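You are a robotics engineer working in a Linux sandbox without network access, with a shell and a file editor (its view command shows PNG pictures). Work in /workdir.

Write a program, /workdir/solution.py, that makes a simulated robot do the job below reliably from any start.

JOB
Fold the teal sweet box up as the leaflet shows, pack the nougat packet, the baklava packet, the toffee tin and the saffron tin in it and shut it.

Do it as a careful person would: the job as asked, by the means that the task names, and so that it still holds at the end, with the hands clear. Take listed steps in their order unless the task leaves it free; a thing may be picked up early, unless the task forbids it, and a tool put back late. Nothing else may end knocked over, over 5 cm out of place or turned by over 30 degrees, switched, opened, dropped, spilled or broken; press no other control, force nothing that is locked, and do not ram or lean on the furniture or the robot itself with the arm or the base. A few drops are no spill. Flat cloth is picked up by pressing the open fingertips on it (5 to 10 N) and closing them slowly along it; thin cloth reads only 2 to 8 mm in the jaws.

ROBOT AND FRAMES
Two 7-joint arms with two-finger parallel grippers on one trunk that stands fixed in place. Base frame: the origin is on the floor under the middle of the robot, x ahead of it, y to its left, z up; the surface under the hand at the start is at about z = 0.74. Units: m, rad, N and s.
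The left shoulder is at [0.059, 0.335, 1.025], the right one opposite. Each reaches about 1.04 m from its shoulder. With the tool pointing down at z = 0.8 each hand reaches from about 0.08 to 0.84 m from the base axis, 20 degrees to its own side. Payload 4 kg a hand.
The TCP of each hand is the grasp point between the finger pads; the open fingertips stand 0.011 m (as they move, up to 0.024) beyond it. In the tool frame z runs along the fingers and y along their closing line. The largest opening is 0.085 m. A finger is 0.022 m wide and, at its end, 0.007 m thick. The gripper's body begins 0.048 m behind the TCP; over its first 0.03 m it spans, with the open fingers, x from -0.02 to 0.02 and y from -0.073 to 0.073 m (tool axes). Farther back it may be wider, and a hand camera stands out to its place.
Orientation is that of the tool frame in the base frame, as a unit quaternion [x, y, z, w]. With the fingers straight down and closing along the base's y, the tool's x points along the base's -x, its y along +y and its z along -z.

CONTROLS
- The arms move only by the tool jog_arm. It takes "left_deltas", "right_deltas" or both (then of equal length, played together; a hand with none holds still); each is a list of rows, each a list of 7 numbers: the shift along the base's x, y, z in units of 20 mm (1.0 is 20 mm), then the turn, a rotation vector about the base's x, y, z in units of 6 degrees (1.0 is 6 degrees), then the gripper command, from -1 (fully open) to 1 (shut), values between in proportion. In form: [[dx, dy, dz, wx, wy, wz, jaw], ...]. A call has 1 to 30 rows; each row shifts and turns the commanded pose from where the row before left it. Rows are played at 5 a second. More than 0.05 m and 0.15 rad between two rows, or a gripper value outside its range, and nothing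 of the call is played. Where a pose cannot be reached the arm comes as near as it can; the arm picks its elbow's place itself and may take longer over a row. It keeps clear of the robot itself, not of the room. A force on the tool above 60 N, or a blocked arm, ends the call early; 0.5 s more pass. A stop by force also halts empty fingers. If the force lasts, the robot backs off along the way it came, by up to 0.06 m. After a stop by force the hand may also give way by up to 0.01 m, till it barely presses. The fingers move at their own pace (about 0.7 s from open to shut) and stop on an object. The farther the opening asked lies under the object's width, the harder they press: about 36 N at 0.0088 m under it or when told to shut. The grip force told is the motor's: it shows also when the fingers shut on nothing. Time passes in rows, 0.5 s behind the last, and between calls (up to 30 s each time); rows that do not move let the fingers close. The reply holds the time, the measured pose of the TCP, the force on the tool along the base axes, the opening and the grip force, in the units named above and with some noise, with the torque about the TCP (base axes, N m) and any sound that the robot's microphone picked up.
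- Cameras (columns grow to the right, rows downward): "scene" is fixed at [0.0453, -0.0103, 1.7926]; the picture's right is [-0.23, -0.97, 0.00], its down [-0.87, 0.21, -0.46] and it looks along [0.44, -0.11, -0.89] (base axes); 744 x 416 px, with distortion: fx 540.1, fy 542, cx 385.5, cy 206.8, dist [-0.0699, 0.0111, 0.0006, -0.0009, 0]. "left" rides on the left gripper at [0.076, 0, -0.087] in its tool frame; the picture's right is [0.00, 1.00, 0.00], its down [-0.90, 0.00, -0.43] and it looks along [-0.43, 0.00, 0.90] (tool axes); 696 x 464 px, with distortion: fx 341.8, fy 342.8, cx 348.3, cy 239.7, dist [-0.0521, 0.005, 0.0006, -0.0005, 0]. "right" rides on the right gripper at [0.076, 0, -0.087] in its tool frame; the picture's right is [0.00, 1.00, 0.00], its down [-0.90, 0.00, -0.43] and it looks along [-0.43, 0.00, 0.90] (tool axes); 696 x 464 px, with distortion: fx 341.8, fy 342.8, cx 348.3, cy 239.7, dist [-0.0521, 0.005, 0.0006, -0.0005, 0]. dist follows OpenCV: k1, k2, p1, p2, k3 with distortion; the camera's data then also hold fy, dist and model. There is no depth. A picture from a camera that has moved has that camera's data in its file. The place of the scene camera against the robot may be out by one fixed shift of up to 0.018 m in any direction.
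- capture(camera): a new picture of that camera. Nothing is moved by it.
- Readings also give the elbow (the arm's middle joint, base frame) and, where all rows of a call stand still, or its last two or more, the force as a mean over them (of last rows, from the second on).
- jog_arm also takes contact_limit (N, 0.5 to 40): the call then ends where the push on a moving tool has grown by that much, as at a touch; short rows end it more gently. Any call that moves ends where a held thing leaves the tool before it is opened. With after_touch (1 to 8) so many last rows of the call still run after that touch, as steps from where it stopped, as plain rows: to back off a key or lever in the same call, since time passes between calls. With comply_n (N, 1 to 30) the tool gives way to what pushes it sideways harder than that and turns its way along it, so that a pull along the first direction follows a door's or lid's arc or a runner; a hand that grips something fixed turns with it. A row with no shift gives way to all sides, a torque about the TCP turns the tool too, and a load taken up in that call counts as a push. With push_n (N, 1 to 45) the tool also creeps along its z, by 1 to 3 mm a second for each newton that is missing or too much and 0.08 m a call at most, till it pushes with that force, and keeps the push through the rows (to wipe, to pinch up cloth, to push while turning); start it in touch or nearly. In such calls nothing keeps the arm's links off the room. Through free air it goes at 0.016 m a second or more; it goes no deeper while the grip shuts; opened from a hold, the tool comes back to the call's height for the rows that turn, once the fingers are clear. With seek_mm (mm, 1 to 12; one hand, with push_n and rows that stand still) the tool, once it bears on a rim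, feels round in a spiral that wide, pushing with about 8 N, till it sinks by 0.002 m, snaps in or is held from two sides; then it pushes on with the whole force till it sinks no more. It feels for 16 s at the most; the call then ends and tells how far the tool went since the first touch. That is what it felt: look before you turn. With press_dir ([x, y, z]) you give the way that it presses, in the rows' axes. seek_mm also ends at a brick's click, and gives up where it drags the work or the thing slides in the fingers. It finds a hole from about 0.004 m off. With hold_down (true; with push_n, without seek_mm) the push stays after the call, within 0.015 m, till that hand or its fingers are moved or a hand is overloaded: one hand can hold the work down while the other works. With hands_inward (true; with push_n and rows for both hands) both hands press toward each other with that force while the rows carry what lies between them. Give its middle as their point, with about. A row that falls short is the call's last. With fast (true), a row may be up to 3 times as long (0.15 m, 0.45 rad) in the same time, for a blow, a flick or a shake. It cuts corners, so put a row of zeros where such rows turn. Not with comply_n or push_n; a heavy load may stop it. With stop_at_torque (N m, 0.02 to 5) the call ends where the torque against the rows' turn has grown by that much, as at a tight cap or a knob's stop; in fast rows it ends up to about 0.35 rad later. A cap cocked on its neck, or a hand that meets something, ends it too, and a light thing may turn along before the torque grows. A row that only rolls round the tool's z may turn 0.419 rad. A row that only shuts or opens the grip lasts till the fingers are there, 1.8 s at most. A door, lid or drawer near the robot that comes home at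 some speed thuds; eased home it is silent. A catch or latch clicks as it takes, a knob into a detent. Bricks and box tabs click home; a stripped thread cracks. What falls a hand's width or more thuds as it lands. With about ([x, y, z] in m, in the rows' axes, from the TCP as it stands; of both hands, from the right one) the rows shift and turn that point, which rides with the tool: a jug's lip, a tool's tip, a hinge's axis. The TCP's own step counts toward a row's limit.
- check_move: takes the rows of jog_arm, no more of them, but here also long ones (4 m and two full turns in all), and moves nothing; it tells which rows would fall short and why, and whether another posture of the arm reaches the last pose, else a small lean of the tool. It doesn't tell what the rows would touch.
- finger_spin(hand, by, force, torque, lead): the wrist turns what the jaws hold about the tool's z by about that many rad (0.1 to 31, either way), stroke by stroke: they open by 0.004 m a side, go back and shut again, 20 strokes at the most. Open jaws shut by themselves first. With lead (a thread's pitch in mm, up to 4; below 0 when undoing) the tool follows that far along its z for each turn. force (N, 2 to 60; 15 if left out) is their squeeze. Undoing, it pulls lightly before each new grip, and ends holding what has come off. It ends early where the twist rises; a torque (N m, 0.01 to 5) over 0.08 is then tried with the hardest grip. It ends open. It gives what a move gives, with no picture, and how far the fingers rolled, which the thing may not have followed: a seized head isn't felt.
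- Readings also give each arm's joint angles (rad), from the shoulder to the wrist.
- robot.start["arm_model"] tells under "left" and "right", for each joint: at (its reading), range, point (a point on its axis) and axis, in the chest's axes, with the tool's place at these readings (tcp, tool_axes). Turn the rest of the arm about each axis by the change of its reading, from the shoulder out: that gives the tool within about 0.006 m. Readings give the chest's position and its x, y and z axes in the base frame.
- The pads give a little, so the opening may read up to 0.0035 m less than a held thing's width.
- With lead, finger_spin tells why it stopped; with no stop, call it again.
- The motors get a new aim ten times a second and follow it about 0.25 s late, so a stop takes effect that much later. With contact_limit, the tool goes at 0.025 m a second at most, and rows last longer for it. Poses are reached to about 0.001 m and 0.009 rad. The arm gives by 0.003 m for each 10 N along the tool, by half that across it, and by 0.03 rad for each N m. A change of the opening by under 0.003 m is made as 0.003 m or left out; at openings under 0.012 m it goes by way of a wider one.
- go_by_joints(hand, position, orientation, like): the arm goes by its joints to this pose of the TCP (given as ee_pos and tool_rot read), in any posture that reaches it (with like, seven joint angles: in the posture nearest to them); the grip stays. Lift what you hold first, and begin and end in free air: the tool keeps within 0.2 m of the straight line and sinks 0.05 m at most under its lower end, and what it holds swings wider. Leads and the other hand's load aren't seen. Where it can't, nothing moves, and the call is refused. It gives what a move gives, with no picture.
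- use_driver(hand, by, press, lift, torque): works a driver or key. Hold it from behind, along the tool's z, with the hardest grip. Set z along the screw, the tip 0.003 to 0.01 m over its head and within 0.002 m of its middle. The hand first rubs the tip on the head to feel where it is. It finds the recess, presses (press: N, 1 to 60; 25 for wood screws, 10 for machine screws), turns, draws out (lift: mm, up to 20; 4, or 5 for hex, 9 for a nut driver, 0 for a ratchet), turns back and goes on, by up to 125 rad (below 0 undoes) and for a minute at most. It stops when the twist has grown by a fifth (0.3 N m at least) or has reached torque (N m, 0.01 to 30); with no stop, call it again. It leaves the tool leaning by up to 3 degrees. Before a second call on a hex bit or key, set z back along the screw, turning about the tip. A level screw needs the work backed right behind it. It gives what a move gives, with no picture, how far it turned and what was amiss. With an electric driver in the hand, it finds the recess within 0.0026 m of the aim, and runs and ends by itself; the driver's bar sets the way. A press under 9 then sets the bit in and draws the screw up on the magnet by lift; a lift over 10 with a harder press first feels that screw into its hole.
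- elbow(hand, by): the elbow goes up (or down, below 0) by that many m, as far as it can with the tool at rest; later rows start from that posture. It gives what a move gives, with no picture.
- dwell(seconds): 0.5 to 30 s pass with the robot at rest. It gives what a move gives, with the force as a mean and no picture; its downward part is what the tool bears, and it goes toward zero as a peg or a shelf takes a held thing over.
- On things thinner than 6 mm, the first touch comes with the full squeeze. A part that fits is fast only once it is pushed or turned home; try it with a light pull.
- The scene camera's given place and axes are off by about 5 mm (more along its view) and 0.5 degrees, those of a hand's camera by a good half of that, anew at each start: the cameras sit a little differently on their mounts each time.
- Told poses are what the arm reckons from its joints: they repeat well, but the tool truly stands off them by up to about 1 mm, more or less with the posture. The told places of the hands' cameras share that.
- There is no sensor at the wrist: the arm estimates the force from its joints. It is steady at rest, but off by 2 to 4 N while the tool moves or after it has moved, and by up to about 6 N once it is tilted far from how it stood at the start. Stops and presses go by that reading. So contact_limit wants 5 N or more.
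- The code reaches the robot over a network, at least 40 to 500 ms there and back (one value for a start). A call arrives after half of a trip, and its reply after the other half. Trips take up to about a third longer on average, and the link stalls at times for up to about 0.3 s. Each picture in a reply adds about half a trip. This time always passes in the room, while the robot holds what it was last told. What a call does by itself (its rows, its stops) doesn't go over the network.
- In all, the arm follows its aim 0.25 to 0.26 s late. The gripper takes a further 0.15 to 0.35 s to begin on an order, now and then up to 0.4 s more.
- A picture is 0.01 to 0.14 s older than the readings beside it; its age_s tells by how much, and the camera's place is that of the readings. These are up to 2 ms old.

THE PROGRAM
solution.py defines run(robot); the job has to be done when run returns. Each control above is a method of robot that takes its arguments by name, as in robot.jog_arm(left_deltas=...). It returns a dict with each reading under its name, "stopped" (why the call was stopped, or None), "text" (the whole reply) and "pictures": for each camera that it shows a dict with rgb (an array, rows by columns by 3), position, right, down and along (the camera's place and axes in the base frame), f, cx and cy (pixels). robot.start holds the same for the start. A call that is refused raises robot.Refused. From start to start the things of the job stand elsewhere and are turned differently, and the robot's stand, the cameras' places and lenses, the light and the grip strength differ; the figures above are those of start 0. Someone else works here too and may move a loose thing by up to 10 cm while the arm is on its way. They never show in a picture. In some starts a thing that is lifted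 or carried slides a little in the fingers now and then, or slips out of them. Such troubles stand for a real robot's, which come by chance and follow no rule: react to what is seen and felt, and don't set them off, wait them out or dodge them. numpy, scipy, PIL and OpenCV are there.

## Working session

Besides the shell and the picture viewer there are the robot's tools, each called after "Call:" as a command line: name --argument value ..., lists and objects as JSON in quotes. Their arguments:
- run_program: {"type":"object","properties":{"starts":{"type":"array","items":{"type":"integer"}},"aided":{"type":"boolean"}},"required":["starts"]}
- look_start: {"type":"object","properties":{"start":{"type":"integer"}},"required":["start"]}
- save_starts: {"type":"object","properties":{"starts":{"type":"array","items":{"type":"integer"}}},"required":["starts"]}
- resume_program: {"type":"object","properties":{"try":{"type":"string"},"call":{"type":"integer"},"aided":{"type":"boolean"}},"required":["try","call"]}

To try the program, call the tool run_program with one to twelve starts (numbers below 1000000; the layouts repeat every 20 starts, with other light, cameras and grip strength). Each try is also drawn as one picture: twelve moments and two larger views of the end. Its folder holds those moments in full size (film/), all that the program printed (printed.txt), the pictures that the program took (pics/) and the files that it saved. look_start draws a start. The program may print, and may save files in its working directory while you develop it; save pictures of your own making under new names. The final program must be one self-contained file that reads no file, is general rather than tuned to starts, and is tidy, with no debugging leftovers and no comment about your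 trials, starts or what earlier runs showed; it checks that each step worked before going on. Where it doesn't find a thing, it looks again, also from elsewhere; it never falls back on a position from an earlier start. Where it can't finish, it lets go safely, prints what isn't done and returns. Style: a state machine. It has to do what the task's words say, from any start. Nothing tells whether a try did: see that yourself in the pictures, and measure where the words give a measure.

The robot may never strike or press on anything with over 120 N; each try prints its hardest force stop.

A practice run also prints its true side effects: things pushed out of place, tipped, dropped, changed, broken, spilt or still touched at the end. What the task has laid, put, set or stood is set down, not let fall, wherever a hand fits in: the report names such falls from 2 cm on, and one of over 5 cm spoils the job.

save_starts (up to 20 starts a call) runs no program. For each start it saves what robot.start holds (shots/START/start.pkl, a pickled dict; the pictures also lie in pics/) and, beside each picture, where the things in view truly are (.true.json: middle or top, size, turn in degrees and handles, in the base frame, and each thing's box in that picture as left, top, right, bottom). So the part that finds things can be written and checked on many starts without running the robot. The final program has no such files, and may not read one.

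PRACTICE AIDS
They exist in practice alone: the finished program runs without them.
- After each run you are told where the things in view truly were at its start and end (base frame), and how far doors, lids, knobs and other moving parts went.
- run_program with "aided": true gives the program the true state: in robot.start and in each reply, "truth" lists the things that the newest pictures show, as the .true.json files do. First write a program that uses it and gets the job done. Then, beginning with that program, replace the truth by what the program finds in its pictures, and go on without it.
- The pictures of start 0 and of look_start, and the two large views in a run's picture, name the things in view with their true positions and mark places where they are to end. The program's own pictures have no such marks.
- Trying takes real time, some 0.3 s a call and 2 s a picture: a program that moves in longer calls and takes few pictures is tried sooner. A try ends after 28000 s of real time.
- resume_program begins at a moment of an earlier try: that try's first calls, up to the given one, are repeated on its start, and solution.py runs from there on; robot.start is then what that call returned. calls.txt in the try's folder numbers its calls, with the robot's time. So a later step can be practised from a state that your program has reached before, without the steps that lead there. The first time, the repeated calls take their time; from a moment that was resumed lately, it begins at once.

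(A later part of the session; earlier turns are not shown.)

Call:
run_program --starts '[105,1026,1038,1050,107,109,100,104,1003,1001,1013,1015]' --aided true

```text
start 105: the program ran to its end; ended at 528 s after 334 calls; force stops 0; side effects: none; picture: runs/052_start105/film.png
truly, at the start (base frame, m): teal sweet box middle [0.649, 0.129, 0.745], turned 177.0 degrees; nougat packet middle [0.604, 0.545, 0.75], turned 36.0 degrees; teal sweet box inside top [0.649, 0.128, 0.747], turned 177.0 degrees; baklava packet middle [0.61, -0.377, 0.75], turned 9.0 degrees; toffee tin middle [0.731, 0.431, 0.753], turned 42.0 degrees; saffron tin middle [0.658, -0.282, 0.753], turned -64.0 degrees; teal sweet box right front ear middle [0.534, 0.252, 0.745], turned to -0.0 degrees (shut 90.0, open 0.0); teal sweet box right lid wing middle [0.528, -0.095, 0.745], turned to 0.0 degrees (shut 90.0, open 0.0); teal sweet box right side middle [0.528, 0.135, 0.745], turned to 0.0 degrees (shut 90.0, open 0.0); teal sweet box right back ear middle [0.523, 0.019, 0.745], turned to 0.0 degrees (shut 90.0, open 0.0); teal sweet box wall top middle [0.655, 0.272, 0.745], turned to -0.0 degrees (shut 90.0, open 0.0); teal sweet box inner wall middle [0.656, 0.299, 0.745], turned to 0.0 degrees (shut 90.0, open 0.0); teal sweet box front wall middle [0.654, 0.245, 0.745], turned to -0.0 degrees (shut 90.0, open 0.0); teal sweet box lid middle [0.639, -0.097, 0.745], turned to 0.0 degrees (shut 90.0, open 0.0); teal sweet box lid flap middle [0.634, -0.203, 0.745], turned to 0.0 degrees (shut 90.0, open 0.0); teal sweet box back wall middle [0.644, 0.014, 0.745], turned to -0.0 degrees (shut 90.0, open 0.0)
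truly, at the end (base frame, m): teal sweet box middle [0.653, 0.13, 0.745], turned 177.0 degrees; teal sweet box inside top [0.653, 0.128, 0.747], turned 177.0 degrees; teal sweet box wall top middle [0.658, 0.218, 0.794], turned to 90.0 degrees (shut 90.0, open 0.0); teal sweet box front wall middle [0.658, 0.222, 0.77], turned to 89.4 degrees (shut 90.0, open 0.0); teal sweet box inner wall middle [0.658, 0.215, 0.77], turned to 89.2 degrees (shut 90.0, open 0.0); teal sweet box lid flap middle [0.658, 0.21, 0.77], turned to 86.0 degrees (shut 90.0, open 0.0); teal sweet box back wall middle [0.648, 0.038, 0.77], turned to 87.4 degrees (shut 90.0, open 0.0); teal sweet box left back ear middle [0.717, 0.038, 0.77], turned to 89.5 degrees (shut 90.0, open 0.0); teal sweet box lid middle [0.653, 0.123, 0.792], turned to 93.7 degrees (shut 90.0, open 0.0); teal sweet box left side middle [0.75, 0.124, 0.77], turned to 89.4 degrees (shut 90.0, open 0.0); teal sweet box left lid wing middle [0.745, 0.12, 0.773], turned to 87.7 degrees (shut 90.0, open 0.0); grey work mat middle [0.646, 0.07, 0.742], turned -93.0 degrees; teal sweet box right lid wing middle [0.56, 0.131, 0.773], turned to 87.7 degrees (shut 90.0, open 0.0); teal sweet box right side middle [0.556, 0.136, 0.77], turned to 89.4 degrees (shut 90.0, open 0.0); box leaflet middle [0.956, 0.075, 0.873], turned -90.0 degrees
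truly, parts that move: teal sweet box right front ear turns from 90 (shut) to 0 (open) degrees: -0 at the start, -0 to 168.1 on the way, 89.6 at the end; teal sweet box right lid wing turns from 90 (shut) to 0 (open) degrees: 0 at the start, 0 to 90.1 on the way, 87.7 at the end; teal sweet box right side turns from 90 (shut) to 0 (open) degrees: 0 at the start, 0 to 90.5 on the way, 89.4 at the end; teal sweet box right back ear turns from 90 (shut) to 0 (open) degrees: 0 at the start, 0 to 172 on the way, 89.3 at the end; teal sweet box wall top turns from 90 (shut) to 0 (open) degrees: -0 at the start, -0 to 114.4 on the way, 90 at the end; teal sweet box inner wall turns from 90 (shut) to 0 (open) degrees: 0 at the start, 0 to 110.1 on the way, 89.2 at the end; teal sweet box front wall turns from 90 (shut) to 0 (open) degrees: -0 at the start, -0 to 90.5 on the way, 89.4 at the end; teal sweet box lid turns from 90 (shut) to 0 (open) degrees: 0 at the start, -4 to 93.7 on the way, 93.7 at the end

start 1026: the program ran to its end; ended at 481 s after 287 calls; force stops 0; side effects: none; picture: runs/052_start1026/film.png
truly, at the start (base frame, m): teal sweet box middle [0.462, 0.139, 0.745], turned 179.0 degrees; nougat packet middle [0.45, 0.523, 0.75], turned 88.0 degrees; teal sweet box inside top [0.462, 0.137, 0.747], turned 179.0 degrees; baklava packet middle [0.594, -0.229, 0.754], turned -132.0 degrees; toffee tin middle [0.306, 0.348, 0.753], turned -168.0 degrees; saffron tin middle [0.296, -0.258, 0.753], turned -161.0 degrees; teal sweet box left lid wing middle [0.569, -0.093, 0.745], turned to 0.0 degrees (shut 90.0, open 0.0); teal sweet box lid middle [0.458, -0.087, 0.745], turned to 0.0 degrees (shut 90.0, open 0.0); teal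 sweet box lid flap middle [0.456, -0.193, 0.745], turned to 0.0 degrees (shut 90.0, open 0.0); teal sweet box left back ear middle [0.58, 0.021, 0.745], turned to 0.0 degrees (shut 90.0, open 0.0); teal sweet box back wall middle [0.46, 0.023, 0.745], turned to -0.0 degrees (shut 90.0, open 0.0); teal sweet box right lid wing middle [0.347, -0.089, 0.745], turned to 0.0 degrees (shut 90.0, open 0.0); grey work mat middle [0.461, 0.079, 0.742], turned -91.0 degrees; box leaflet middle [0.769, 0.047, 0.873], turned -86.0 degrees; teal sweet box right back ear middle [0.34, 0.026, 0.745], turned to 0.0 degrees (shut 90.0, open 0.0); teal sweet box inner wall middle [0.465, 0.309, 0.745], turned to 0.0 degrees (shut 90.0, open 0.0)
truly, at the end (base frame, m): teal sweet box middle [0.461, 0.141, 0.745], turned 179.0 degrees; teal sweet box inside top [0.461, 0.14, 0.747], turned 179.0 degrees; teal sweet box wall top middle [0.463, 0.23, 0.794], turned to 90.0 degrees (shut 90.0, open 0.0); teal sweet box front wall middle [0.463, 0.233, 0.77], turned to 89.4 degrees (shut 90.0, open 0.0); teal sweet box inner wall middle [0.463, 0.226, 0.77], turned to 89.1 degrees (shut 90.0, open 0.0); teal sweet box lid flap middle [0.463, 0.222, 0.771], turned to 86.2 degrees (shut 90.0, open 0.0); teal sweet box back wall middle [0.459, 0.049, 0.77], turned to 87.4 degrees (shut 90.0, open 0.0); teal sweet box left back ear middle [0.529, 0.052, 0.77], turned to 89.5 degrees (shut 90.0, open 0.0); teal sweet box lid middle [0.461, 0.134, 0.792], turned to 93.5 degrees (shut 90.0, open 0.0); grey work mat middle [0.461, 0.079, 0.742], turned -91.0 degrees; teal sweet box left side middle [0.558, 0.139, 0.77], turned to 89.3 degrees (shut 90.0, open 0.0); teal sweet box left lid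 wing middle [0.554, 0.135, 0.773], turned to 87.7 degrees (shut 90.0, open 0.0); teal sweet box right lid wing middle [0.369, 0.139, 0.773], turned to 87.7 degrees (shut 90.0, open 0.0); teal sweet box right side middle [0.365, 0.143, 0.77], turned to 89.3 degrees (shut 90.0, open 0.0); box leaflet middle [0.769, 0.047, 0.873], turned -86.0 degrees
truly, parts that move: teal sweet box left lid wing turns from 90 (shut) to 0 (open) degrees: 0 at the start, 0 to 87.7 on the way, 87.7 at the end; teal sweet box lid turns from 90 (shut) to 0 (open) degrees: 0 at the start, -3.4 to 93.5 on the way, 93.5 at the end; teal sweet box lid flap turns from 90 (shut) to 0 (open) degrees: 0 at the start, 0 to 99 on the way, 86.2 at the end; teal sweet box left back ear turns from 90 (shut) to 0 (open) degrees: 0 at the start, 0 to 172 on the way, 89.5 at the end; teal sweet box back wall turns from 90 (shut) to 0 (open) degrees: -0 at the start, -0.6 to 90.5 on the way, 87.4 at the end; teal sweet box right lid wing turns from 90 (shut) to 0 (open) degrees: 0 at the start, 0 to 89.7 on the way, 87.7 at the end; teal sweet box right back ear turns from 90 (shut) to 0 (open) degrees: 0 at the start, 0 to 172 on the way, 89.3 at the end; teal sweet box inner wall turns from 90 (shut) to 0 (open) degrees: 0 at the start, 0 to 111.3 on the way, 89.1 at the end

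start 1038: the program ran to its end; ended at 471 s after 285 calls; force stops 0; side effects: none; picture: runs/052_start1038/film.png
truly, at the start (base frame, m): teal sweet box middle [0.506, 0.13, 0.745], turned -179.0 degrees; nougat packet middle [0.478, 0.475, 0.753], turned 166.0 degrees; teal sweet box inside top [0.506, 0.128, 0.747], turned -179.0 degrees; baklava packet middle [0.348, -0.307, 0.754], turned 57.0 degrees; toffee tin middle [0.415, 0.368, 0.753], turned 25.0 degrees; saffron tin middle [0.62, -0.382, 0.749], turned 81.0 degrees; teal sweet box inner wall middle [0.504, 0.3, 0.745], turned to 0.0 degrees (shut 90.0, open 0.0); teal sweet box wall top middle [0.504, 0.273, 0.745], turned to -0.0 degrees (shut 90.0, open 0.0); teal sweet box front wall middle [0.505, 0.246, 0.745], turned to -0.0 degrees (shut 90.0, open 0.0); teal sweet box right front ear middle [0.384, 0.246, 0.745], turned to -0.0 degrees (shut 90.0, open 0.0); teal sweet box right lid wing middle [0.399, -0.101, 0.745], turned to 0.0 degrees (shut 90.0, open 0.0); teal sweet box lid middle [0.509, -0.096, 0.745], turned to 0.0 degrees (shut 90.0, open 0.0); teal sweet box left front ear middle [0.625, 0.249, 0.745], turned to -0.0 degrees (shut 90.0, open 0.0); teal sweet box right side middle [0.386, 0.128, 0.745], turned to 0.0 degrees (shut 90.0, open 0.0); teal sweet box lid flap middle [0.511, -0.202, 0.745], turned to 0.0 degrees (shut 90.0, open 0.0); teal sweet box back wall middle [0.508, 0.014, 0.745], turned to -0.0 degrees (shut 90.0, open 0.0)
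truly, at the end (base frame, m): teal sweet box middle [0.506, 0.128, 0.745], turned -179.0 degrees; teal sweet box inside top [0.506, 0.126, 0.747], turned -179.0 degrees; teal sweet box wall top middle [0.505, 0.216, 0.793], turned to 91.9 degrees (shut 90.0, open 0.0); teal sweet box front wall middle [0.505, 0.219, 0.77], turned to 89.4 degrees (shut 90.0, open 0.0); teal sweet box inner wall middle [0.505, 0.212, 0.77], turned to 87.2 degrees (shut 90.0, open 0.0); teal sweet box lid flap middle [0.506, 0.208, 0.77], turned to 85.8 degrees (shut 90.0, open 0.0); teal sweet box back wall middle [0.507, 0.035, 0.77], turned to 87.5 degrees (shut 90.0, open 0.0); teal sweet box left back ear middle [0.577, 0.04, 0.77], turned to 89.5 degrees (shut 90.0, open 0.0); teal sweet box lid middle [0.506, 0.121, 0.791], turned to 93.8 degrees (shut 90.0, open 0.0); teal sweet box left side middle [0.603, 0.129, 0.77], turned to 89.4 degrees (shut 90.0, open 0.0); teal sweet box left lid wing middle [0.599, 0.124, 0.773], turned to 87.8 degrees (shut 90.0, open 0.0); grey work mat middle [0.507, 0.07, 0.742], turned -89.0 degrees; teal sweet box right lid wing middle [0.414, 0.122, 0.773], turned to 87.8 degrees (shut 90.0, open 0.0); teal sweet box right side middle [0.41, 0.127, 0.77], turned to 89.4 degrees (shut 90.0, open 0.0); box leaflet middle [0.826, 0.075, 0.873], turned -89.0 degrees
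truly, parts that move: teal sweet box inner wall turns from 90 (shut) to 0 (open) degrees: 0 at the start, 0 to 110.4 on the way, 87.2 at the end; teal sweet box wall top turns from 90 (shut) to 0 (open) degrees: -0 at the start, -0 to 114.9 on the way, 91.9 at the end; teal sweet box front wall turns from 90 (shut) to 0 (open) degrees: -0 at the start, -0 to 90.5 on the way, 89.4 at the end; teal sweet box right front ear turns from 90 (shut) to 0 (open) degrees: -0 at the start, -0 to 169.8 on the way, 89.6 at the end; teal sweet box right lid wing turns from 90 (shut) to 0 (open) degrees: 0 at the start, 0 to 89.6 on the way, 87.8 at the end; teal sweet box lid turns from 90 (shut) to 0 (open) degrees: 0 at the start, -5.8 to 93.8 on the way, 93.8 at the end; teal sweet box left front ear turns from 90 (shut) to 0 (open) degrees: -0 at the start, -0 to 166.6 on the way, 89.6 at the end; teal sweet box right side turns from 90 (shut) to 0 (open) degrees: 0 at the start, 0 to 90.1 on the way, 89.4 at the end

start 1050: the program ran to its end; ended at 471 s after 287 calls; force stops 0; side effects: none; picture: runs/052_start1050/film.png
truly, at the start (base frame, m): teal sweet box middle [0.586, 0.065, 0.745], turned 180.0 degrees; nougat packet middle [0.724, 0.293, 0.754], turned 70.0 degrees; teal sweet box inside top [0.586, 0.063, 0.747], turned 180.0 degrees; baklava packet middle [0.45, -0.348, 0.754], turned -30.0 degrees; toffee tin middle [0.534, 0.409, 0.752], turned -78.0 degrees; saffron tin middle [0.719, -0.307, 0.753], turned -47.0 degrees; teal sweet box right lid wing middle [0.475, -0.164, 0.745], turned to 0.0 degrees (shut 90.0, open 0.0); teal sweet box right back ear middle [0.465, -0.05, 0.745], turned to 0.0 degrees (shut 90.0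, open 0.0); teal sweet box right front ear middle [0.466, 0.183, 0.745], turned to -0.0 degrees (shut 90.0, open 0.0); teal sweet box inner wall middle [0.587, 0.235, 0.745], turned to 0.0 degrees (shut 90.0, open 0.0); teal sweet box lid middle [0.585, -0.161, 0.745], turned to 0.0 degrees (shut 90.0, open 0.0); teal sweet box wall top middle [0.587, 0.208, 0.745], turned to -0.0 degrees (shut 90.0, open 0.0); teal sweet box back wall middle [0.586, -0.051, 0.745], turned to -0.0 degrees (shut 90.0, open 0.0); teal sweet box front wall middle [0.587, 0.181, 0.745], turned to -0.0 degrees (shut 90.0, open 0.0); teal sweet box right side middle [0.466, 0.065, 0.745], turned to 0.0 degrees (shut 90.0, open 0.0); grey work mat middle [0.586, 0.005, 0.742], turned -90.0 degrees
truly, at the end (base frame, m): teal sweet box middle [0.588, 0.064, 0.745], turned 179.0 degrees; teal sweet box inside top [0.588, 0.062, 0.747], turned 179.0 degrees; teal sweet box wall top middle [0.589, 0.153, 0.794], turned to 90.2 degrees (shut 90.0, open 0.0); teal sweet box front wall middle [0.589, 0.156, 0.77], turned to 89.4 degrees (shut 90.0, open 0.0); teal sweet box inner wall middle [0.589, 0.149, 0.77], turned to 88.9 degrees (shut 90.0, open 0.0); teal sweet box lid flap middle [0.589, 0.144, 0.77], turned to 85.7 degrees (shut 90.0, open 0.0); teal sweet box back wall middle [0.586, -0.029, 0.77], turned to 87.5 degrees (shut 90.0, open 0.0); teal sweet box left back ear middle [0.656, -0.025, 0.77], turned to 89.5 degrees (shut 90.0, open 0.0); teal sweet box lid middle [0.588, 0.057, 0.791], turned to 94.0 degrees (shut 90.0, open 0.0); teal sweet box left side middle [0.684, 0.063, 0.77], turned to 89.4 degrees (shut 90.0, open 0.0); teal sweet box left lid wing middle [0.68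, 0.058, 0.773], turned to 87.8 degrees (shut 90.0, open 0.0); grey work mat middle [0.586, 0.005, 0.742], turned -90.0 degrees; teal sweet box right lid wing middle [0.495, 0.061, 0.773], turned to 87.8 degrees (shut 90.0, open 0.0); teal sweet box right side middle [0.491, 0.065, 0.77], turned to 89.4 degrees (shut 90.0, open 0.0); box leaflet middle [0.903, 0.023, 0.873], turned -95.0 degrees
truly, parts that move: teal sweet box right lid wing turns from 90 (shut) to 0 (open) degrees: 0 at the start, 0 to 90 on the way, 87.8 at the end; teal sweet box right back ear turns from 90 (shut) to 0 (open) degrees: 0 at the start, 0 to 172 on the way, 89.3 at the end; teal sweet box right front ear turns from 90 (shut) to 0 (open) degrees: -0 at the start, -0 to 170.4 on the way, 89.6 at the end; teal sweet box inner wall turns from 90 (shut) to 0 (open) degrees: 0 at the start, 0 to 117.9 on the way, 88.9 at the end; teal sweet box lid turns from 90 (shut) to 0 (open) degrees: 0 at the start, -1.1 to 94 on the way, 94 at the end; teal sweet box wall top turns from 90 (shut) to 0 (open) degrees: -0 at the start, -0 to 91.5 on the way, 90.2 at the end; teal sweet box back wall turns from 90 (shut) to 0 (open) degrees: -0 at the start, -0.2 to 90.5 on the way, 87.5 at the end; teal sweet box front wall turns from 90 (shut) to 0 (open) degrees: -0 at the start, -0 to 91.4 on the way, 89.4 at the end

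start 107: the program ran to its end; ended at 440 s after 284 calls; force stops 0; side effects: none; picture: runs/052_start107/film.png
truly, at the start (base frame, m): teal sweet box middle [0.656, 0.044, 0.745], turned 179.0 degrees; nougat packet middle [0.564, 0.391, 0.753], turned -37.0 degrees; teal sweet box inside top [0.656, 0.042, 0.747], turned 179.0 degrees; baklava packet middle [0.486, -0.383, 0.754], turned 114.0 degrees; toffee tin middle [0.724, 0.28, 0.753], turned -132.0 degrees; saffron tin middle [0.571, -0.39, 0.753], turned -74.0 degrees; teal sweet box right front ear middle [0.537, 0.163, 0.745], turned to -0.0 degrees (shut 90.0, open 0.0); teal sweet box right lid wing middle [0.543, -0.184, 0.745], turned to 0.0 degrees (shut 90.0, open 0.0); teal sweet box inner wall middle [0.658, 0.214, 0.745], turned to 0.0 degrees (shut 90.0, open 0.0); teal sweet box wall top middle [0.658, 0.187, 0.745], turned to -0.0 degrees (shut 90.0, open 0.0); teal sweet box lid flap middle [0.653, -0.288, 0.745], turned to 0.0 degrees (shut 90.0, open 0.0); teal sweet box front wall middle [0.658, 0.16, 0.745], turned to -0.0 degrees (shut 90.0, open 0.0); teal sweet box right side middle [0.536, 0.045, 0.745], turned to 0.0 degrees (shut 90.0, open 0.0); teal sweet box lid middle [0.654, -0.182, 0.745], turned to 0.0 degrees (shut 90.0, open 0.0); teal sweet box right back ear middle [0.535, -0.07, 0.745], turned to 0.0 degrees (shut 90.0, open 0.0); teal sweet box back wall middle [0.655, -0.072, 0.745], turned to -0.0 degrees (shut 90.0, open 0.0)
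truly, at the end (base frame, m): teal sweet box middle [0.656, 0.039, 0.745], turned 179.0 degrees; teal sweet box inside top [0.656, 0.038, 0.747], turned 179.0 degrees; teal sweet box wall top middle [0.658, 0.128, 0.793], turned to 92.1 degrees (shut 90.0, open 0.0); teal sweet box front wall middle [0.658, 0.131, 0.77], turned to 89.4 degrees (shut 90.0, open 0.0); teal sweet box inner wall middle [0.658, 0.124, 0.77], turned to 87.0 degrees (shut 90.0, open 0.0); teal sweet box lid flap middle [0.657, 0.12, 0.77], turned to 85.7 degrees (shut 90.0, open 0.0); teal sweet box back wall middle [0.654, -0.053, 0.77], turned to 87.4 degrees (shut 90.0, open 0.0); teal sweet box left back ear middle [0.723, -0.051, 0.77], turned to 89.4 degrees (shut 90.0, open 0.0); teal sweet box lid middle [0.656, 0.032, 0.791], turned to 93.9 degrees (shut 90.0, open 0.0); teal sweet box left side middle [0.752, 0.037, 0.77], turned to 89.4 degrees (shut 90.0, open 0.0); teal sweet box left lid wing middle [0.748, 0.033, 0.773], turned to 87.8 degrees (shut 90.0, open 0.0); grey work mat middle [0.656, -0.016, 0.742], turned -91.0 degrees; teal sweet box right lid wing middle [0.563, 0.037, 0.773], turned to 87.8 degrees (shut 90.0, open 0.0); teal sweet box right side middle [0.559, 0.042, 0.77], turned to 89.4 degrees (shut 90.0, open 0.0); box leaflet middle [0.963, -0.033, 0.873], turned -91.0 degrees
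truly, parts that move: teal sweet box right front ear turns from 90 (shut) to 0 (open) degrees: -0 at the start, -0 to 170.2 on the way, 89.6 at the end; teal sweet box right lid wing turns from 90 (shut) to 0 (open) degrees: 0 at the start, 0 to 90 on the way, 87.8 at the end; teal sweet box inner wall turns from 90 (shut) to 0 (open) degrees: 0 at the start, 0 to 110.5 on the way, 87 at the end; teal sweet box wall top turns from 90 (shut) to 0 (open) degrees: -0 at the start, -0 to 116.7 on the way, 92.1 at the end; teal sweet box lid flap turns from 90 (shut) to 0 (open) degrees: 0 at the start, 0 to 99.8 on the way, 85.7 at the end; teal sweet box front wall turns from 90 (shut) to 0 (open) degrees: -0 at the start, -0 to 90.5 on the way, 89.4 at the end; teal sweet box right side turns from 90 (shut) to 0 (open) degrees: 0 at the start, 0 to 90.7 on the way, 89.4 at the end; teal sweet box lid turns from 90 (shut) to 0 (open) degrees: 0 at the start, -2 to 93.9 on the way, 93.9 at the end

start 109: the program ran to its end; ended at 579 s after 286 calls; force stops 0; side effects: none; picture: runs/052_start109/film.png
truly, at the start (base frame, m): teal sweet box middle [0.493, 0.194, 0.745], turned -177.0 degrees; nougat packet middle [0.433, 0.478, 0.754], turned -38.0 degrees; teal sweet box inside top [0.493, 0.192, 0.747], turned -177.0 degrees; baklava packet middle [0.391, -0.246, 0.754], turned -143.0 degrees; toffee tin middle [0.608, 0.481, 0.753], turned 85.0 degrees; saffron tin middle [0.585, -0.336, 0.749], turned -106.0 degrees; teal sweet box right lid wing middle [0.394, -0.041, 0.745], turned to 0.0 degrees (shut 90.0, open 0.0); teal sweet box inner wall middle [0.485, 0.364, 0.745], turned to 0.0 degrees (shut 90.0, open 0.0);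 teal sweet box wall top middle [0.486, 0.337, 0.745], turned to -0.0 degrees (shut 90.0, open 0.0); teal sweet box right back ear middle [0.379, 0.073, 0.745], turned to 0.0 degrees (shut 90.0, open 0.0); teal sweet box front wall middle [0.488, 0.309, 0.745], turned to -0.0 degrees (shut 90.0, open 0.0); teal sweet box lid middle [0.504, -0.032, 0.745], turned to 0.0 degrees (shut 90.0, open 0.0); teal sweet box left front ear middle [0.608, 0.317, 0.745], turned to -0.0 degrees (shut 90.0, open 0.0); teal sweet box back wall middle [0.499, 0.078, 0.745], turned to -0.0 degrees (shut 90.0, open 0.0); teal sweet box right front ear middle [0.367, 0.305, 0.745], turned to -0.0 degrees (shut 90.0, open 0.0); teal sweet box lid flap middle [0.509, -0.138, 0.745], turned to 0.0 degrees (shut 90.0, open 0.0)
truly, at the end (base frame, m): teal sweet box middle [0.493, 0.194, 0.745], turned -178.0 degrees; teal sweet box inside top [0.494, 0.193, 0.747], turned -178.0 degrees; teal sweet box wall top middle [0.49, 0.283, 0.793], turned to 91.8 degrees (shut 90.0, open 0.0); teal sweet box front wall middle [0.49, 0.286, 0.77], turned to 89.4 degrees (shut 90.0, open 0.0); teal sweet box inner wall middle [0.49, 0.279, 0.77], turned to 87.4 degrees (shut 90.0, open 0.0); teal sweet box lid flap middle [0.49, 0.274, 0.77], turned to 85.9 degrees (shut 90.0, open 0.0); teal sweet box back wall middle [0.497, 0.102, 0.77], turned to 87.4 degrees (shut 90.0, open 0.0); teal sweet box left back ear middle [0.567, 0.108, 0.77], turned to 89.4 degrees (shut 90.0, open 0.0); teal sweet box lid middle [0.494, 0.187, 0.792], turned to 93.7 degrees (shut 90.0, open 0.0); teal sweet box left side middle [0.59, 0.198, 0.77], turned to 89.4 degrees (shut 90.0, open 0.0); teal sweet box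 left lid wing middle [0.586, 0.193, 0.773], turned to 87.8 degrees (shut 90.0, open 0.0); grey work mat middle [0.496, 0.134, 0.742], turned -87.0 degrees; teal sweet box right lid wing middle [0.401, 0.186, 0.773], turned to 87.8 degrees (shut 90.0, open 0.0); teal sweet box right side middle [0.397, 0.191, 0.77], turned to 89.4 degrees (shut 90.0, open 0.0); box leaflet middle [0.823, 0.123, 0.873], turned -93.0 degrees
truly, parts that move: teal sweet box right lid wing turns from 90 (shut) to 0 (open) degrees: 0 at the start, 0 to 89.7 on the way, 87.8 at the end; teal sweet box inner wall turns from 90 (shut) to 0 (open) degrees: 0 at the start, 0 to 121.1 on the way, 87.4 at the end; teal sweet box wall top turns from 90 (shut) to 0 (open) degrees: -0 at the start, -0 to 93 on the way, 91.8 at the end; teal sweet box right back ear turns from 90 (shut) to 0 (open) degrees: 0 at the start, 0 to 172 on the way, 89.4 at the end; teal sweet box front wall turns from 90 (shut) to 0 (open) degrees: -0 at the start, -0 to 92.1 on the way, 89.4 at the end; teal sweet box lid turns from 90 (shut) to 0 (open) degrees: 0 at the start, -1.1 to 93.7 on the way, 93.7 at the end; teal sweet box left front ear turns from 90 (shut) to 0 (open) degrees: -0 at the start, -0 to 163.7 on the way, 89.6 at the end; teal sweet box back wall turns from 90 (shut) to 0 (open) degrees: -0 at the start, -0 to 90.5 on the way, 87.4 at the end

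start 100: the program ran to its end; ended at 438 s after 288 calls; force stops 0; side effects: none; picture: runs/052_start100/film.png
truly, at the start (base frame, m): teal sweet box middle [0.493, -0.027, 0.745], turned 178.0 degrees; nougat packet middle [0.588, 0.276, 0.754], turned -2.0 degrees; teal sweet box inside top [0.493, -0.029, 0.747], turned 178.0 degrees; baklava packet middle [0.361, -0.489, 0.753], turned -121.0 degrees; toffee tin middle [0.412, 0.365, 0.749], turned 15.0 degrees; saffron tin middle [0.612, -0.437, 0.753], turned -107.0 degrees; teal sweet box lid middle [0.486, -0.253, 0.745], turned to 0.0 degrees (shut 90.0, open 0.0); teal sweet box front wall middle [0.496, 0.089, 0.745], turned to -0.0 degrees (shut 90.0, open 0.0); teal sweet box wall top middle [0.497, 0.116, 0.745], turned to -0.0 degrees (shut 90.0, open 0.0); teal sweet box inner wall middle [0.498, 0.143, 0.745], turned to 0.0 degrees (shut 90.0, open 0.0); teal sweet box right front ear middle [0.376, 0.094, 0.745], turned to -0.0 degrees (shut 90.0, open 0.0); teal sweet box back wall middle [0.489, -0.143, 0.745], turned to -0.0 degrees (shut 90.0, open 0.0); teal sweet box right lid wing middle [0.375, -0.253, 0.745], turned to 0.0 degrees (shut 90.0, open 0.0); teal sweet box lid flap middle [0.482, -0.359, 0.745], turned to 0.0 degrees (shut 90.0, open 0.0); teal sweet box left lid wing middle [0.596, -0.26, 0.745], turned to 0.0 degrees (shut 90.0, open 0.0); teal sweet box right side middle [0.372, -0.023, 0.745], turned to 0.0 degrees (shut 90.0, open 0.0)
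truly, at the end (base frame, m): teal sweet box middle [0.497, -0.027, 0.745], turned 178.0 degrees; teal sweet box inside top [0.497, -0.028, 0.747], turned 178.0 degrees; teal sweet box wall top middle [0.5, 0.062, 0.794], turned to 90.0 degrees (shut 90.0, open 0.0); teal sweet box front wall middle [0.5, 0.065, 0.77], turned to 89.4 degrees (shut 90.0, open 0.0); teal sweet box inner wall middle [0.5, 0.058, 0.77], turned to 89.1 degrees (shut 90.0, open 0.0); teal sweet box lid flap middle [0.5, 0.053, 0.77], turned to 85.8 degrees (shut 90.0, open 0.0); teal sweet box back wall middle [0.494, -0.119, 0.77], turned to 87.4 degrees (shut 90.0, open 0.0); teal sweet box left back ear middle [0.563, -0.118, 0.77], turned to 89.5 degrees (shut 90.0, open 0.0); teal sweet box lid middle [0.497, -0.034, 0.791], turned to 93.8 degrees (shut 90.0, open 0.0); teal sweet box left side middle [0.593, -0.03, 0.77], turned to 89.4 degrees (shut 90.0, open 0.0); teal sweet box left lid wing middle [0.589, -0.034, 0.773], turned to 87.8 degrees (shut 90.0, open 0.0); grey work mat middle [0.491, -0.087, 0.742], turned -92.0 degrees; teal sweet box right lid wing middle [0.404, -0.028, 0.773], turned to 87.8 degrees (shut 90.0, open 0.0); teal sweet box right side middle [0.4, -0.023, 0.77], turned to 89.4 degrees (shut 90.0, open 0.0); box leaflet middle [0.794, -0.11, 0.873], turned -91.0 degrees
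truly, parts that move: teal sweet box lid turns from 90 (shut) to 0 (open) degrees: 0 at the start, -4.6 to 93.8 on the way, 93.8 at the end; teal sweet box front wall turns from 90 (shut) to 0 (open) degrees: -0 at the start, -0 to 92.2 on the way, 89.4 at the end; teal sweet box wall top turns from 90 (shut) to 0 (open) degrees: -0 at the start, -0 to 91.4 on the way, 90 at the end; teal sweet box inner wall turns from 90 (shut) to 0 (open) degrees: 0 at the start, 0 to 121.5 on the way, 89.1 at the end; teal sweet box right front ear turns from 90 (shut) to 0 (open) degrees: -0 at the start, -0 to 169.4 on the way, 89.6 at the end; teal sweet box back wall turns from 90 (shut) to 0 (open) degrees: -0 at the start, -0 to 90.5 on the way, 87.4 at the end; teal sweet box right lid wing turns from 90 (shut) to 0 (open) degrees: 0 at the start, 0 to 90.1 on the way, 87.8 at the end; teal sweet box lid flap turns from 90 (shut) to 0 (open) degrees: 0 at the start, 0 to 101.7 on the way, 85.8 at the end

start 104: the program ran to its end; ended at 423 s after 284 calls; force stops 0; side effects: none; picture: runs/052_start104/film.png
truly, at the start (base frame, m): teal sweet box middle [0.447, 0.043, 0.745], turned 180.0 degrees; nougat packet middle [0.382, 0.39, 0.753], turned -159.0 degrees; teal sweet box inside top [0.447, 0.041, 0.747], turned 180.0 degrees; baklava packet middle [0.491, -0.435, 0.752], turned 58.0 degrees; toffee tin middle [0.503, 0.393, 0.752], turned -148.0 degrees; saffron tin middle [0.401, -0.362, 0.753], turned 63.0 degrees; teal sweet box left lid wing middle [0.557, -0.187, 0.745], turned to 0.0 degrees (shut 90.0, open 0.0); teal sweet box lid middle [0.446, -0.183, 0.745], turned to 0.0 degrees (shut 90.0, open 0.0); teal sweet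 box lid flap middle [0.446, -0.289, 0.745], turned to 0.0 degrees (shut 90.0, open 0.0); teal sweet box left back ear middle [0.567, -0.073, 0.745], turned to 0.0 degrees (shut 90.0, open 0.0); teal sweet box back wall middle [0.447, -0.073, 0.745], turned to -0.0 degrees (shut 90.0, open 0.0); teal sweet box right lid wing middle [0.335, -0.186, 0.745], turned to 0.0 degrees (shut 90.0, open 0.0); grey work mat middle [0.447, -0.017, 0.742], turned -90.0 degrees; box leaflet middle [0.743, -0.041, 0.873], turned -93.0 degrees; teal sweet box inner wall middle [0.448, 0.213, 0.745], turned to 0.0 degrees (shut 90.0, open 0.0); teal sweet box wall top middle [0.448, 0.186, 0.745], turned to -0.0 degrees (shut 90.0, open 0.0)
truly, at the end (base frame, m): teal sweet box middle [0.447, 0.043, 0.745], turned 179.0 degrees; teal sweet box inside top [0.447, 0.041, 0.747], turned 179.0 degrees; teal sweet box wall top middle [0.449, 0.131, 0.793], turned to 91.7 degrees (shut 90.0, open 0.0); teal sweet box front wall middle [0.449, 0.135, 0.77], turned to 89.4 degrees (shut 90.0, open 0.0); teal sweet box inner wall middle [0.449, 0.127, 0.77], turned to 87.4 degrees (shut 90.0, open 0.0); teal sweet box lid flap middle [0.449, 0.123, 0.77], turned to 85.9 degrees (shut 90.0, open 0.0); teal sweet box back wall middle [0.446, -0.05, 0.77], turned to 87.4 degrees (shut 90.0, open 0.0); teal sweet box left back ear middle [0.516, -0.047, 0.77], turned to 89.4 degrees (shut 90.0, open 0.0); teal sweet box lid middle [0.447, 0.036, 0.792], turned to 93.8 degrees (shut 90.0, open 0.0); teal sweet box left side middle [0.544, 0.041, 0.77], turned to 89.4 degrees (shut 90.0, open 0.0); teal sweet box left lid wing middle [0.54, 0.037, 0.773], turned to 87.8 degrees (shut 90.0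, open 0.0); grey work mat middle [0.447, -0.017, 0.742], turned -90.0 degrees; teal sweet box right lid wing middle [0.355, 0.04, 0.773], turned to 87.8 degrees (shut 90.0, open 0.0); teal sweet box right side middle [0.351, 0.044, 0.77], turned to 89.4 degrees (shut 90.0, open 0.0); box leaflet middle [0.743, -0.041, 0.873], turned -93.0 degrees
truly, parts that move: teal sweet box left lid wing turns from 90 (shut) to 0 (open) degrees: 0 at the start, 0 to 87.8 on the way, 87.8 at the end; teal sweet box lid turns from 90 (shut) to 0 (open) degrees: 0 at the start, -1.1 to 93.8 on the way, 93.8 at the end; teal sweet box lid flap turns from 90 (shut) to 0 (open) degrees: 0 at the start, 0 to 101.3 on the way, 85.9 at the end; teal sweet box left back ear turns from 90 (shut) to 0 (open) degrees: 0 at the start, 0 to 172 on the way, 89.4 at the end; teal sweet box back wall turns from 90 (shut) to 0 (open) degrees: -0 at the start, -0.9 to 90.5 on the way, 87.4 at the end; teal sweet box right lid wing turns from 90 (shut) to 0 (open) degrees: 0 at the start, 0 to 89.5 on the way, 87.8 at the end; teal sweet box inner wall turns from 90 (shut) to 0 (open) degrees: 0 at the start, 0 to 108.1 on the way, 87.4 at the end; teal sweet box wall top turns from 90 (shut) to 0 (open) degrees: -0 at the start, -0 to 115.1 on the way, 91.7 at the end

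start 1003: the program ran to its end; ended at 329 s after 198 calls; force stops 5, the hardest at 70 N; side effects: none; picture: runs/052_start1003/film.png
truly, at the start (base frame, m): teal sweet box middle [0.461, 0.033, 0.745], turned 180.0 degrees; nougat packet middle [0.528, 0.401, 0.752], turned 55.0 degrees; teal sweet box inside top [0.461, 0.031, 0.747], turned 180.0 degrees; baklava packet middle [0.358, -0.403, 0.754], turned -55.0 degrees; toffee tin middle [0.428, 0.268, 0.753], turned 12.0 degrees; saffron tin middle [0.56, -0.407, 0.753], turned 102.0 degrees; teal sweet box wall top middle [0.461, 0.176, 0.745], turned to -0.0 degrees (shut 90.0, open 0.0); teal sweet box front wall middle [0.461, 0.149, 0.745], turned to -0.0 degrees (shut 90.0, open 0.0); teal sweet box inner wall middle [0.461, 0.203, 0.745], turned to 0.0 degrees (shut 90.0, open 0.0); teal sweet box left front ear middle [0.582, 0.15, 0.745], turned to -0.0 degrees (shut 90.0, open 0.0); teal sweet box left side middle [0.582, 0.033, 0.745], turned to 0.0 degrees (shut 90.0, open 0.0); teal sweet box lid middle [0.461, -0.193, 0.745], turned to 0.0 degrees (shut 90.0, open 0.0); teal sweet box right front ear middle [0.341, 0.151, 0.745], turned to -0.0 degrees (shut 90.0, open 0.0); teal sweet box back wall middle [0.461, -0.083, 0.745], turned to -0.0 degrees (shut 90.0, open 0.0); teal sweet box right lid wing middle [0.35, -0.196, 0.745], turned to 0.0 degrees (shut 90.0, open 0.0); teal sweet box right back ear middle [0.34, -0.082, 0.745], turned to 0.0 degrees (shut 90.0, open 0.0)
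truly, at the end (base frame, m): teal sweet box middle [0.466, 0.011, 0.745], turned 177.0 degrees; nougat packet middle [0.529, 0.401, 0.752], turned 56.0 degrees; teal sweet box inside top [0.466, 0.009, 0.747], turned 177.0 degrees; toffee tin middle [0.43, 0.267, 0.753], turned 12.0 degrees; saffron tin middle [0.561, -0.408, 0.753], turned 102.0 degrees; teal sweet box left front ear middle [0.552, 0.097, 0.781], turned to 86.7 degrees (shut 90.0, open 0.0); teal sweet box inner wall middle [0.471, 0.124, 0.811], turned to 58.8 degrees (shut 90.0, open 0.0); teal sweet box right side middle [0.359, 0.016, 0.767], turned to 64.7 degrees (shut 90.0, open 0.0); teal sweet box right front ear middle [0.39, 0.104, 0.78], turned to 87.7 degrees (shut 90.0, open 0.0); teal sweet box wall top middle [0.472, 0.133, 0.787], turned to 6.3 degrees (shut 90.0, open 0.0); teal sweet box left side middle [0.574, 0.006, 0.767], turned to 61.5 degrees (shut 90.0, open 0.0); teal sweet box front wall middle [0.471, 0.117, 0.765], turned to 53.1 degrees (shut 90.0, open 0.0); grey work mat middle [0.462, -0.028, 0.742], turned -90.0 degrees; teal sweet box right back ear middle [0.354, -0.099, 0.767], turned to 0.0 degrees (shut 90.0, open 0.0); teal sweet box back wall middle [0.461, -0.105, 0.746], turned to 0.0 degrees (shut 90.0, open 0.0); teal sweet box left back ear middle [0.569, -0.109, 0.767], turned to 0.0 degrees (shut 90.0, open 0.0)
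truly, parts that move: teal sweet box wall top turns from 90 (shut) to 0 (open) degrees: -0 at the start, -0 to 18.1 on the way, 6.3 at the end; teal sweet box front wall turns from 90 (shut) to 0 (open) degrees: -0 at the start, -0 to 92.5 on the way, 53.1 at the end; teal sweet box inner wall turns from 90 (shut) to 0 (open) degrees: 0 at the start, 0 to 119.6 on the way, 58.8 at the end; teal sweet box left front ear turns from 90 (shut) to 0 (open) degrees: -0 at the start, -0 to 166.2 on the way, 86.7 at the end; teal sweet box left side turns from 90 (shut) to 0 (open) degrees: 0 at the start, 0 to 93.5 on the way, 61.5 at the end; teal sweet box lid turns from 90 (shut) to 0 (open) degrees: 0 at the start, -0.1 to 0 on the way, -0.1 at the end; teal sweet box right front ear turns from 90 (shut) to 0 (open) degrees: -0 at the start, -0 to 168.3 on the way, 87.7 at the end; teal sweet box back wall turns from 90 (shut) to 0 (open) degrees: -0 at the start, -0 to 0.1 on the way, 0 at the end

start 1001: the program ran to its end; ended at 453 s after 300 calls; force stops 0; side effects: none; picture: runs/052_start1001/film.png
truly, at the start (base frame, m): teal sweet box middle [0.609, -0.049, 0.745], turned 179.0 degrees; nougat packet middle [0.66, 0.301, 0.752], turned 169.0 degrees; teal sweet box inside top [0.609, -0.05, 0.747], turned 179.0 degrees; baklava packet middle [0.556, -0.463, 0.754], turned 33.0 degrees; toffee tin middle [0.442, 0.175, 0.754], turned -81.0 degrees; saffron tin middle [0.735, -0.407, 0.753], turned 77.0 degrees; teal sweet box right lid wing middle [0.496, -0.277, 0.745], turned to 0.0 degrees (shut 90.0, open 0.0); teal sweet box lid flap middle [0.605, -0.381, 0.745], turned to 0.0 degrees (shut 90.0, open 0.0); teal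 sweet box lid middle [0.606, -0.275, 0.745], turned to 0.0 degrees (shut 90.0, open 0.0); teal sweet box right front ear middle [0.49, 0.07, 0.745], turned to -0.0 degrees (shut 90.0, open 0.0); teal sweet box inner wall middle [0.612, 0.121, 0.745], turned to 0.0 degrees (shut 90.0, open 0.0); teal sweet box wall top middle [0.611, 0.095, 0.745], turned to 0.0 degrees (shut 90.0, open 0.0); teal sweet box front wall middle [0.611, 0.067, 0.745], turned to -0.0 degrees (shut 90.0, open 0.0); teal sweet box right back ear middle [0.487, -0.162, 0.745], turned to 0.0 degrees (shut 90.0, open 0.0); teal sweet box back wall middle [0.608, -0.164, 0.745], turned to -0.0 degrees (shut 90.0, open 0.0); teal sweet box left lid wing middle [0.717, -0.279, 0.745], turned to 0.0 degrees (shut 90.0, open 0.0)
truly, at the end (base frame, m): teal sweet box middle [0.614, -0.049, 0.745], turned 179.0 degrees; teal sweet box inside top [0.614, -0.051, 0.747], turned 179.0 degrees; teal sweet box wall top middle [0.616, 0.04, 0.793], turned to 90.5 degrees (shut 90.0, open 0.0); teal sweet box front wall middle [0.616, 0.043, 0.77], turned to 89.4 degrees (shut 90.0, open 0.0); teal sweet box inner wall middle [0.616, 0.036, 0.77], turned to 88.6 degrees (shut 90.0, open 0.0); teal sweet box lid flap middle [0.615, 0.031, 0.77], turned to 85.9 degrees (shut 90.0, open 0.0); teal sweet box back wall middle [0.612, -0.142, 0.77], turned to 87.4 degrees (shut 90.0, open 0.0); teal sweet box left back ear middle [0.682, -0.139, 0.77], turned to 89.4 degrees (shut 90.0, open 0.0); teal sweet box lid middle [0.614, -0.056, 0.792], turned to 93.8 degrees (shut 90.0, open 0.0); grey work mat middle [0.609, -0.108, 0.742], turned -91.0 degrees; teal sweet box left side middle [0.71, -0.051,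 0.77], turned to 89.4 degrees (shut 90.0, open 0.0); teal sweet box left lid wing middle [0.706, -0.055, 0.773], turned to 87.8 degrees (shut 90.0, open 0.0); teal sweet box right lid wing middle [0.521, -0.051, 0.773], turned to 87.8 degrees (shut 90.0, open 0.0); teal sweet box right side middle [0.517, -0.047, 0.77], turned to 89.4 degrees (shut 90.0, open 0.0); box leaflet middle [0.917, -0.073, 0.873], turned -93.0 degrees
truly, parts that move: teal sweet box right lid wing turns from 90 (shut) to 0 (open) degrees: 0 at the start, 0 to 89.6 on the way, 87.8 at the end; teal sweet box lid flap turns from 90 (shut) to 0 (open) degrees: 0 at the start, 0 to 99.4 on the way, 85.9 at the end; teal sweet box lid turns from 90 (shut) to 0 (open) degrees: 0 at the start, -2.6 to 93.8 on the way, 93.8 at the end; teal sweet box right front ear turns from 90 (shut) to 0 (open) degrees: -0 at the start, -0 to 169.8 on the way, 89.6 at the end; teal sweet box inner wall turns from 90 (shut) to 0 (open) degrees: 0 at the start, -0.8 to 108.9 on the way, 88.6 at the end; teal sweet box wall top turns from 90 (shut) to 0 (open) degrees: 0 at the start, 0 to 112.6 on the way, 90.5 at the end; teal sweet box front wall turns from 90 (shut) to 0 (open) degrees: -0 at the start, -0 to 90.6 on the way, 89.4 at the end; teal sweet box right back ear turns from 90 (shut) to 0 (open) degrees: 0 at the start, 0 to 172 on the way, 89.3 at the end

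start 1013: the program ran to its end; ended at 236 s after 170 calls; force stops 0; side effects: none; picture: runs/052_start1013/film.png
truly, at the start (base frame, m): teal sweet box middle [0.633, 0.126, 0.745], turned -180.0 degrees; nougat packet middle [0.52, 0.397, 0.754], turned 27.0 degrees; teal sweet box inside top [0.633, 0.124, 0.747], turned -180.0 degrees; baklava packet middle [0.497, -0.254, 0.754], turned 56.0 degrees; toffee tin middle [0.681, 0.43, 0.753], turned 101.0 degrees; saffron tin middle [0.61, -0.3, 0.753], turned 15.0 degrees; teal sweet box right lid wing middle [0.524, -0.104, 0.745], turned to 0.0 degrees (shut 90.0, open 0.0); teal sweet box right back ear middle [0.513, 0.01, 0.745], turned to 0.0 degrees (shut 90.0, open 0.0); teal sweet box lid middle [0.635, -0.1, 0.745], turned to 0.0 degrees (shut 90.0, open 0.0); teal sweet box right front ear middle [0.512, 0.243, 0.745], turned to -0.0 degrees (shut 90.0, open 0.0); teal sweet box back wall middle [0.634, 0.01, 0.745], turned to -0.0 degrees (shut 90.0, open 0.0); teal sweet box inner wall middle [0.632, 0.296, 0.745], turned to 0.0 degrees (shut 90.0, open 0.0); teal sweet box wall top middle [0.632, 0.269, 0.745], turned to -0.0 degrees (shut 90.0, open 0.0); teal sweet box lid flap middle [0.636, -0.206, 0.745], turned to 0.0 degrees (shut 90.0, open 0.0); teal sweet box front wall middle [0.632, 0.242, 0.745], turned to -0.0 degrees (shut 90.0, open 0.0); grey work mat middle [0.634, 0.066, 0.742], turned -90.0 degrees
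truly, at the end (base frame, m): teal sweet box middle [0.631, 0.125, 0.745], turned -180.0 degrees; nougat packet middle [0.52, 0.397, 0.754], turned 27.0 degrees; teal sweet box inside top [0.631, 0.124, 0.747], turned -180.0 degrees; baklava packet middle [0.497, -0.254, 0.754], turned 56.0 degrees; saffron tin middle [0.61, -0.3, 0.753], turned 15.0 degrees; teal sweet box wall top middle [0.631, 0.214, 0.794], turned to 89.8 degrees (shut 90.0, open 0.0); teal sweet box inner wall middle [0.631, 0.21, 0.77], turned to 89.3 degrees (shut 90.0, open 0.0); teal sweet box front wall middle [0.631, 0.217, 0.77], turned to 89.4 degrees (shut 90.0, open 0.0); teal sweet box right front ear middle [0.563, 0.214, 0.77], turned to 89.6 degrees (shut 90.0, open 0.0); teal sweet box right side middle [0.534, 0.125, 0.77], turned to 89.1 degrees (shut 90.0, open 0.0); teal sweet box left side middle [0.728, 0.125, 0.77], turned to 89.2 degrees (shut 90.0, open 0.0); teal sweet box right back ear middle [0.561, 0.042, 0.77], turned to 100.2 degrees (shut 90.0, open 0.0); grey work mat middle [0.634, 0.066, 0.742], turned -90.0 degrees; teal sweet box back wall middle [0.631, 0.01, 0.745], turned to 0.0 degrees (shut 90.0, open 0.0); teal sweet box right lid wing middle [0.521, -0.104, 0.746], turned to 0.0 degrees (shut 90.0, open 0.0); teal sweet box lid middle [0.632, -0.101, 0.746], turned to -0.0 degrees (shut 90.0, open 0.0)
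truly, parts that move: teal sweet box right lid wing turns from 90 (shut) to 0 (open) degrees: 0 at the start, 0 to 0 on the way, 0 at the end; teal sweet box right back ear turns from 90 (shut) to 0 (open) degrees: 0 at the start, 0 to 172 on the way, 100.2 at the end; teal sweet box lid turns from 90 (shut) to 0 (open) degrees: 0 at the start, -0.1 to 0.1 on the way, -0 at the end; teal sweet box right front ear turns from 90 (shut) to 0 (open) degrees: -0 at the start, -0 to 170.1 on the way, 89.6 at the end; teal sweet box back wall turns from 90 (shut) to 0 (open) degrees: -0 at the start, -0.1 to 0.1 on the way, 0 at the end; teal sweet box inner wall turns from 90 (shut) to 0 (open) degrees: 0 at the start, 0 to 111.1 on the way, 89.3 at the end; teal sweet box wall top turns from 90 (shut) to 0 (open) degrees: -0 at the start, -0 to 103.2 on the way, 89.8 at the end; teal sweet box lid flap turns from 90 (shut) to 0 (open) degrees: 0 at the start, 0 to 0 on the way, 0 at the end

start 1015: the program ran to its end; ended at 446 s after 285 calls; force stops 0; side effects: none; picture: runs/052_start1015/film.png
truly, at the start (base frame, m): teal sweet box middle [0.534, 0.099, 0.745], turned 179.0 degrees; nougat packet middle [0.413, 0.364, 0.754], turned 73.0 degrees; teal sweet box inside top [0.534, 0.097, 0.747], turned 179.0 degrees; baklava packet middle [0.492, -0.365, 0.753], turned -175.0 degrees; toffee tin middle [0.563, 0.536, 0.749], turned -66.0 degrees; saffron tin middle [0.659, -0.321, 0.753], turned 0.0 degrees; teal sweet box lid middle [0.532, -0.128, 0.745], turned to 0.0 degrees (shut 90.0, open 0.0); teal sweet box back wall middle [0.533, -0.017, 0.745], turned to -0.0 degrees (shut 90.0, open 0.0); teal sweet box right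 lid wing middle [0.421, -0.13, 0.745], turned to 0.0 degrees (shut 90.0, open 0.0); teal sweet box left lid wing middle [0.643, -0.132, 0.745], turned to 0.0 degrees (shut 90.0, open 0.0); teal sweet box lid flap middle [0.531, -0.234, 0.745], turned to 0.0 degrees (shut 90.0, open 0.0); teal sweet box inner wall middle [0.536, 0.269, 0.745], turned to 0.0 degrees (shut 90.0, open 0.0); teal sweet box right back ear middle [0.413, -0.015, 0.745], turned to 0.0 degrees (shut 90.0, open 0.0); teal sweet box wall top middle [0.536, 0.242, 0.745], turned to -0.0 degrees (shut 90.0, open 0.0); teal sweet box left back ear middle [0.654, -0.018, 0.745], turned to 0.0 degrees (shut 90.0, open 0.0); grey work mat middle [0.534, 0.039, 0.742], turned -91.0 degrees
truly, at the end (base frame, m): teal sweet box middle [0.537, 0.099, 0.745], turned 179.0 degrees; teal sweet box inside top [0.537, 0.098, 0.747], turned 179.0 degrees; teal sweet box wall top middle [0.538, 0.188, 0.794], turned to 89.9 degrees (shut 90.0, open 0.0); teal sweet box front wall middle [0.538, 0.191, 0.77], turned to 89.4 degrees (shut 90.0, open 0.0); teal sweet box inner wall middle [0.538, 0.184, 0.77], turned to 89.3 degrees (shut 90.0, open 0.0); teal sweet box lid flap middle [0.538, 0.18, 0.77], turned to 86.0 degrees (shut 90.0, open 0.0); teal sweet box back wall middle [0.536, 0.007, 0.77], turned to 87.4 degrees (shut 90.0, open 0.0); teal sweet box left back ear middle [0.606, 0.01, 0.77], turned to 89.5 degrees (shut 90.0, open 0.0); teal sweet box lid middle [0.537, 0.092, 0.792], turned to 93.7 degrees (shut 90.0, open 0.0); teal sweet box left side middle [0.634, 0.098, 0.77], turned to 89.4 degrees (shut 90.0, open 0.0); teal sweet box left lid wing middle [0.63, 0.094, 0.773], turned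 to 87.7 degrees (shut 90.0, open 0.0); grey work mat middle [0.534, 0.039, 0.742], turned -91.0 degrees; teal sweet box right lid wing middle [0.444, 0.096, 0.773], turned to 87.7 degrees (shut 90.0, open 0.0); teal sweet box right side middle [0.44, 0.1, 0.77], turned to 89.4 degrees (shut 90.0, open 0.0); box leaflet middle [0.855, 0.089, 0.873], turned -96.0 degrees
truly, parts that move: teal sweet box lid turns from 90 (shut) to 0 (open) degrees: 0 at the start, -4.4 to 93.7 on the way, 93.7 at the end; teal sweet box back wall turns from 90 (shut) to 0 (open) degrees: -0 at the start, -0.2 to 90.5 on the way, 87.4 at the end; teal sweet box right lid wing turns from 90 (shut) to 0 (open) degrees: 0 at the start, 0 to 90.1 on the way, 87.7 at the end; teal sweet box left lid wing turns from 90 (shut) to 0 (open) degrees: 0 at the start, 0 to 87.7 on the way, 87.7 at the end; teal sweet box lid flap turns from 90 (shut) to 0 (open) degrees: 0 at the start, 0 to 100.5 on the way, 86 at the end; teal sweet box inner wall turns from 90 (shut) to 0 (open) degrees: 0 at the start, 0 to 109.9 on the way, 89.3 at the end; teal sweet box right back ear turns from 90 (shut) to 0 (open) degrees: 0 at the start, 0 to 172 on the way, 89.3 at the end; teal sweet box wall top turns from 90 (shut) to 0 (open) degrees: -0 at the start, -0 to 96.8 on the way, 89.9 at the end
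```

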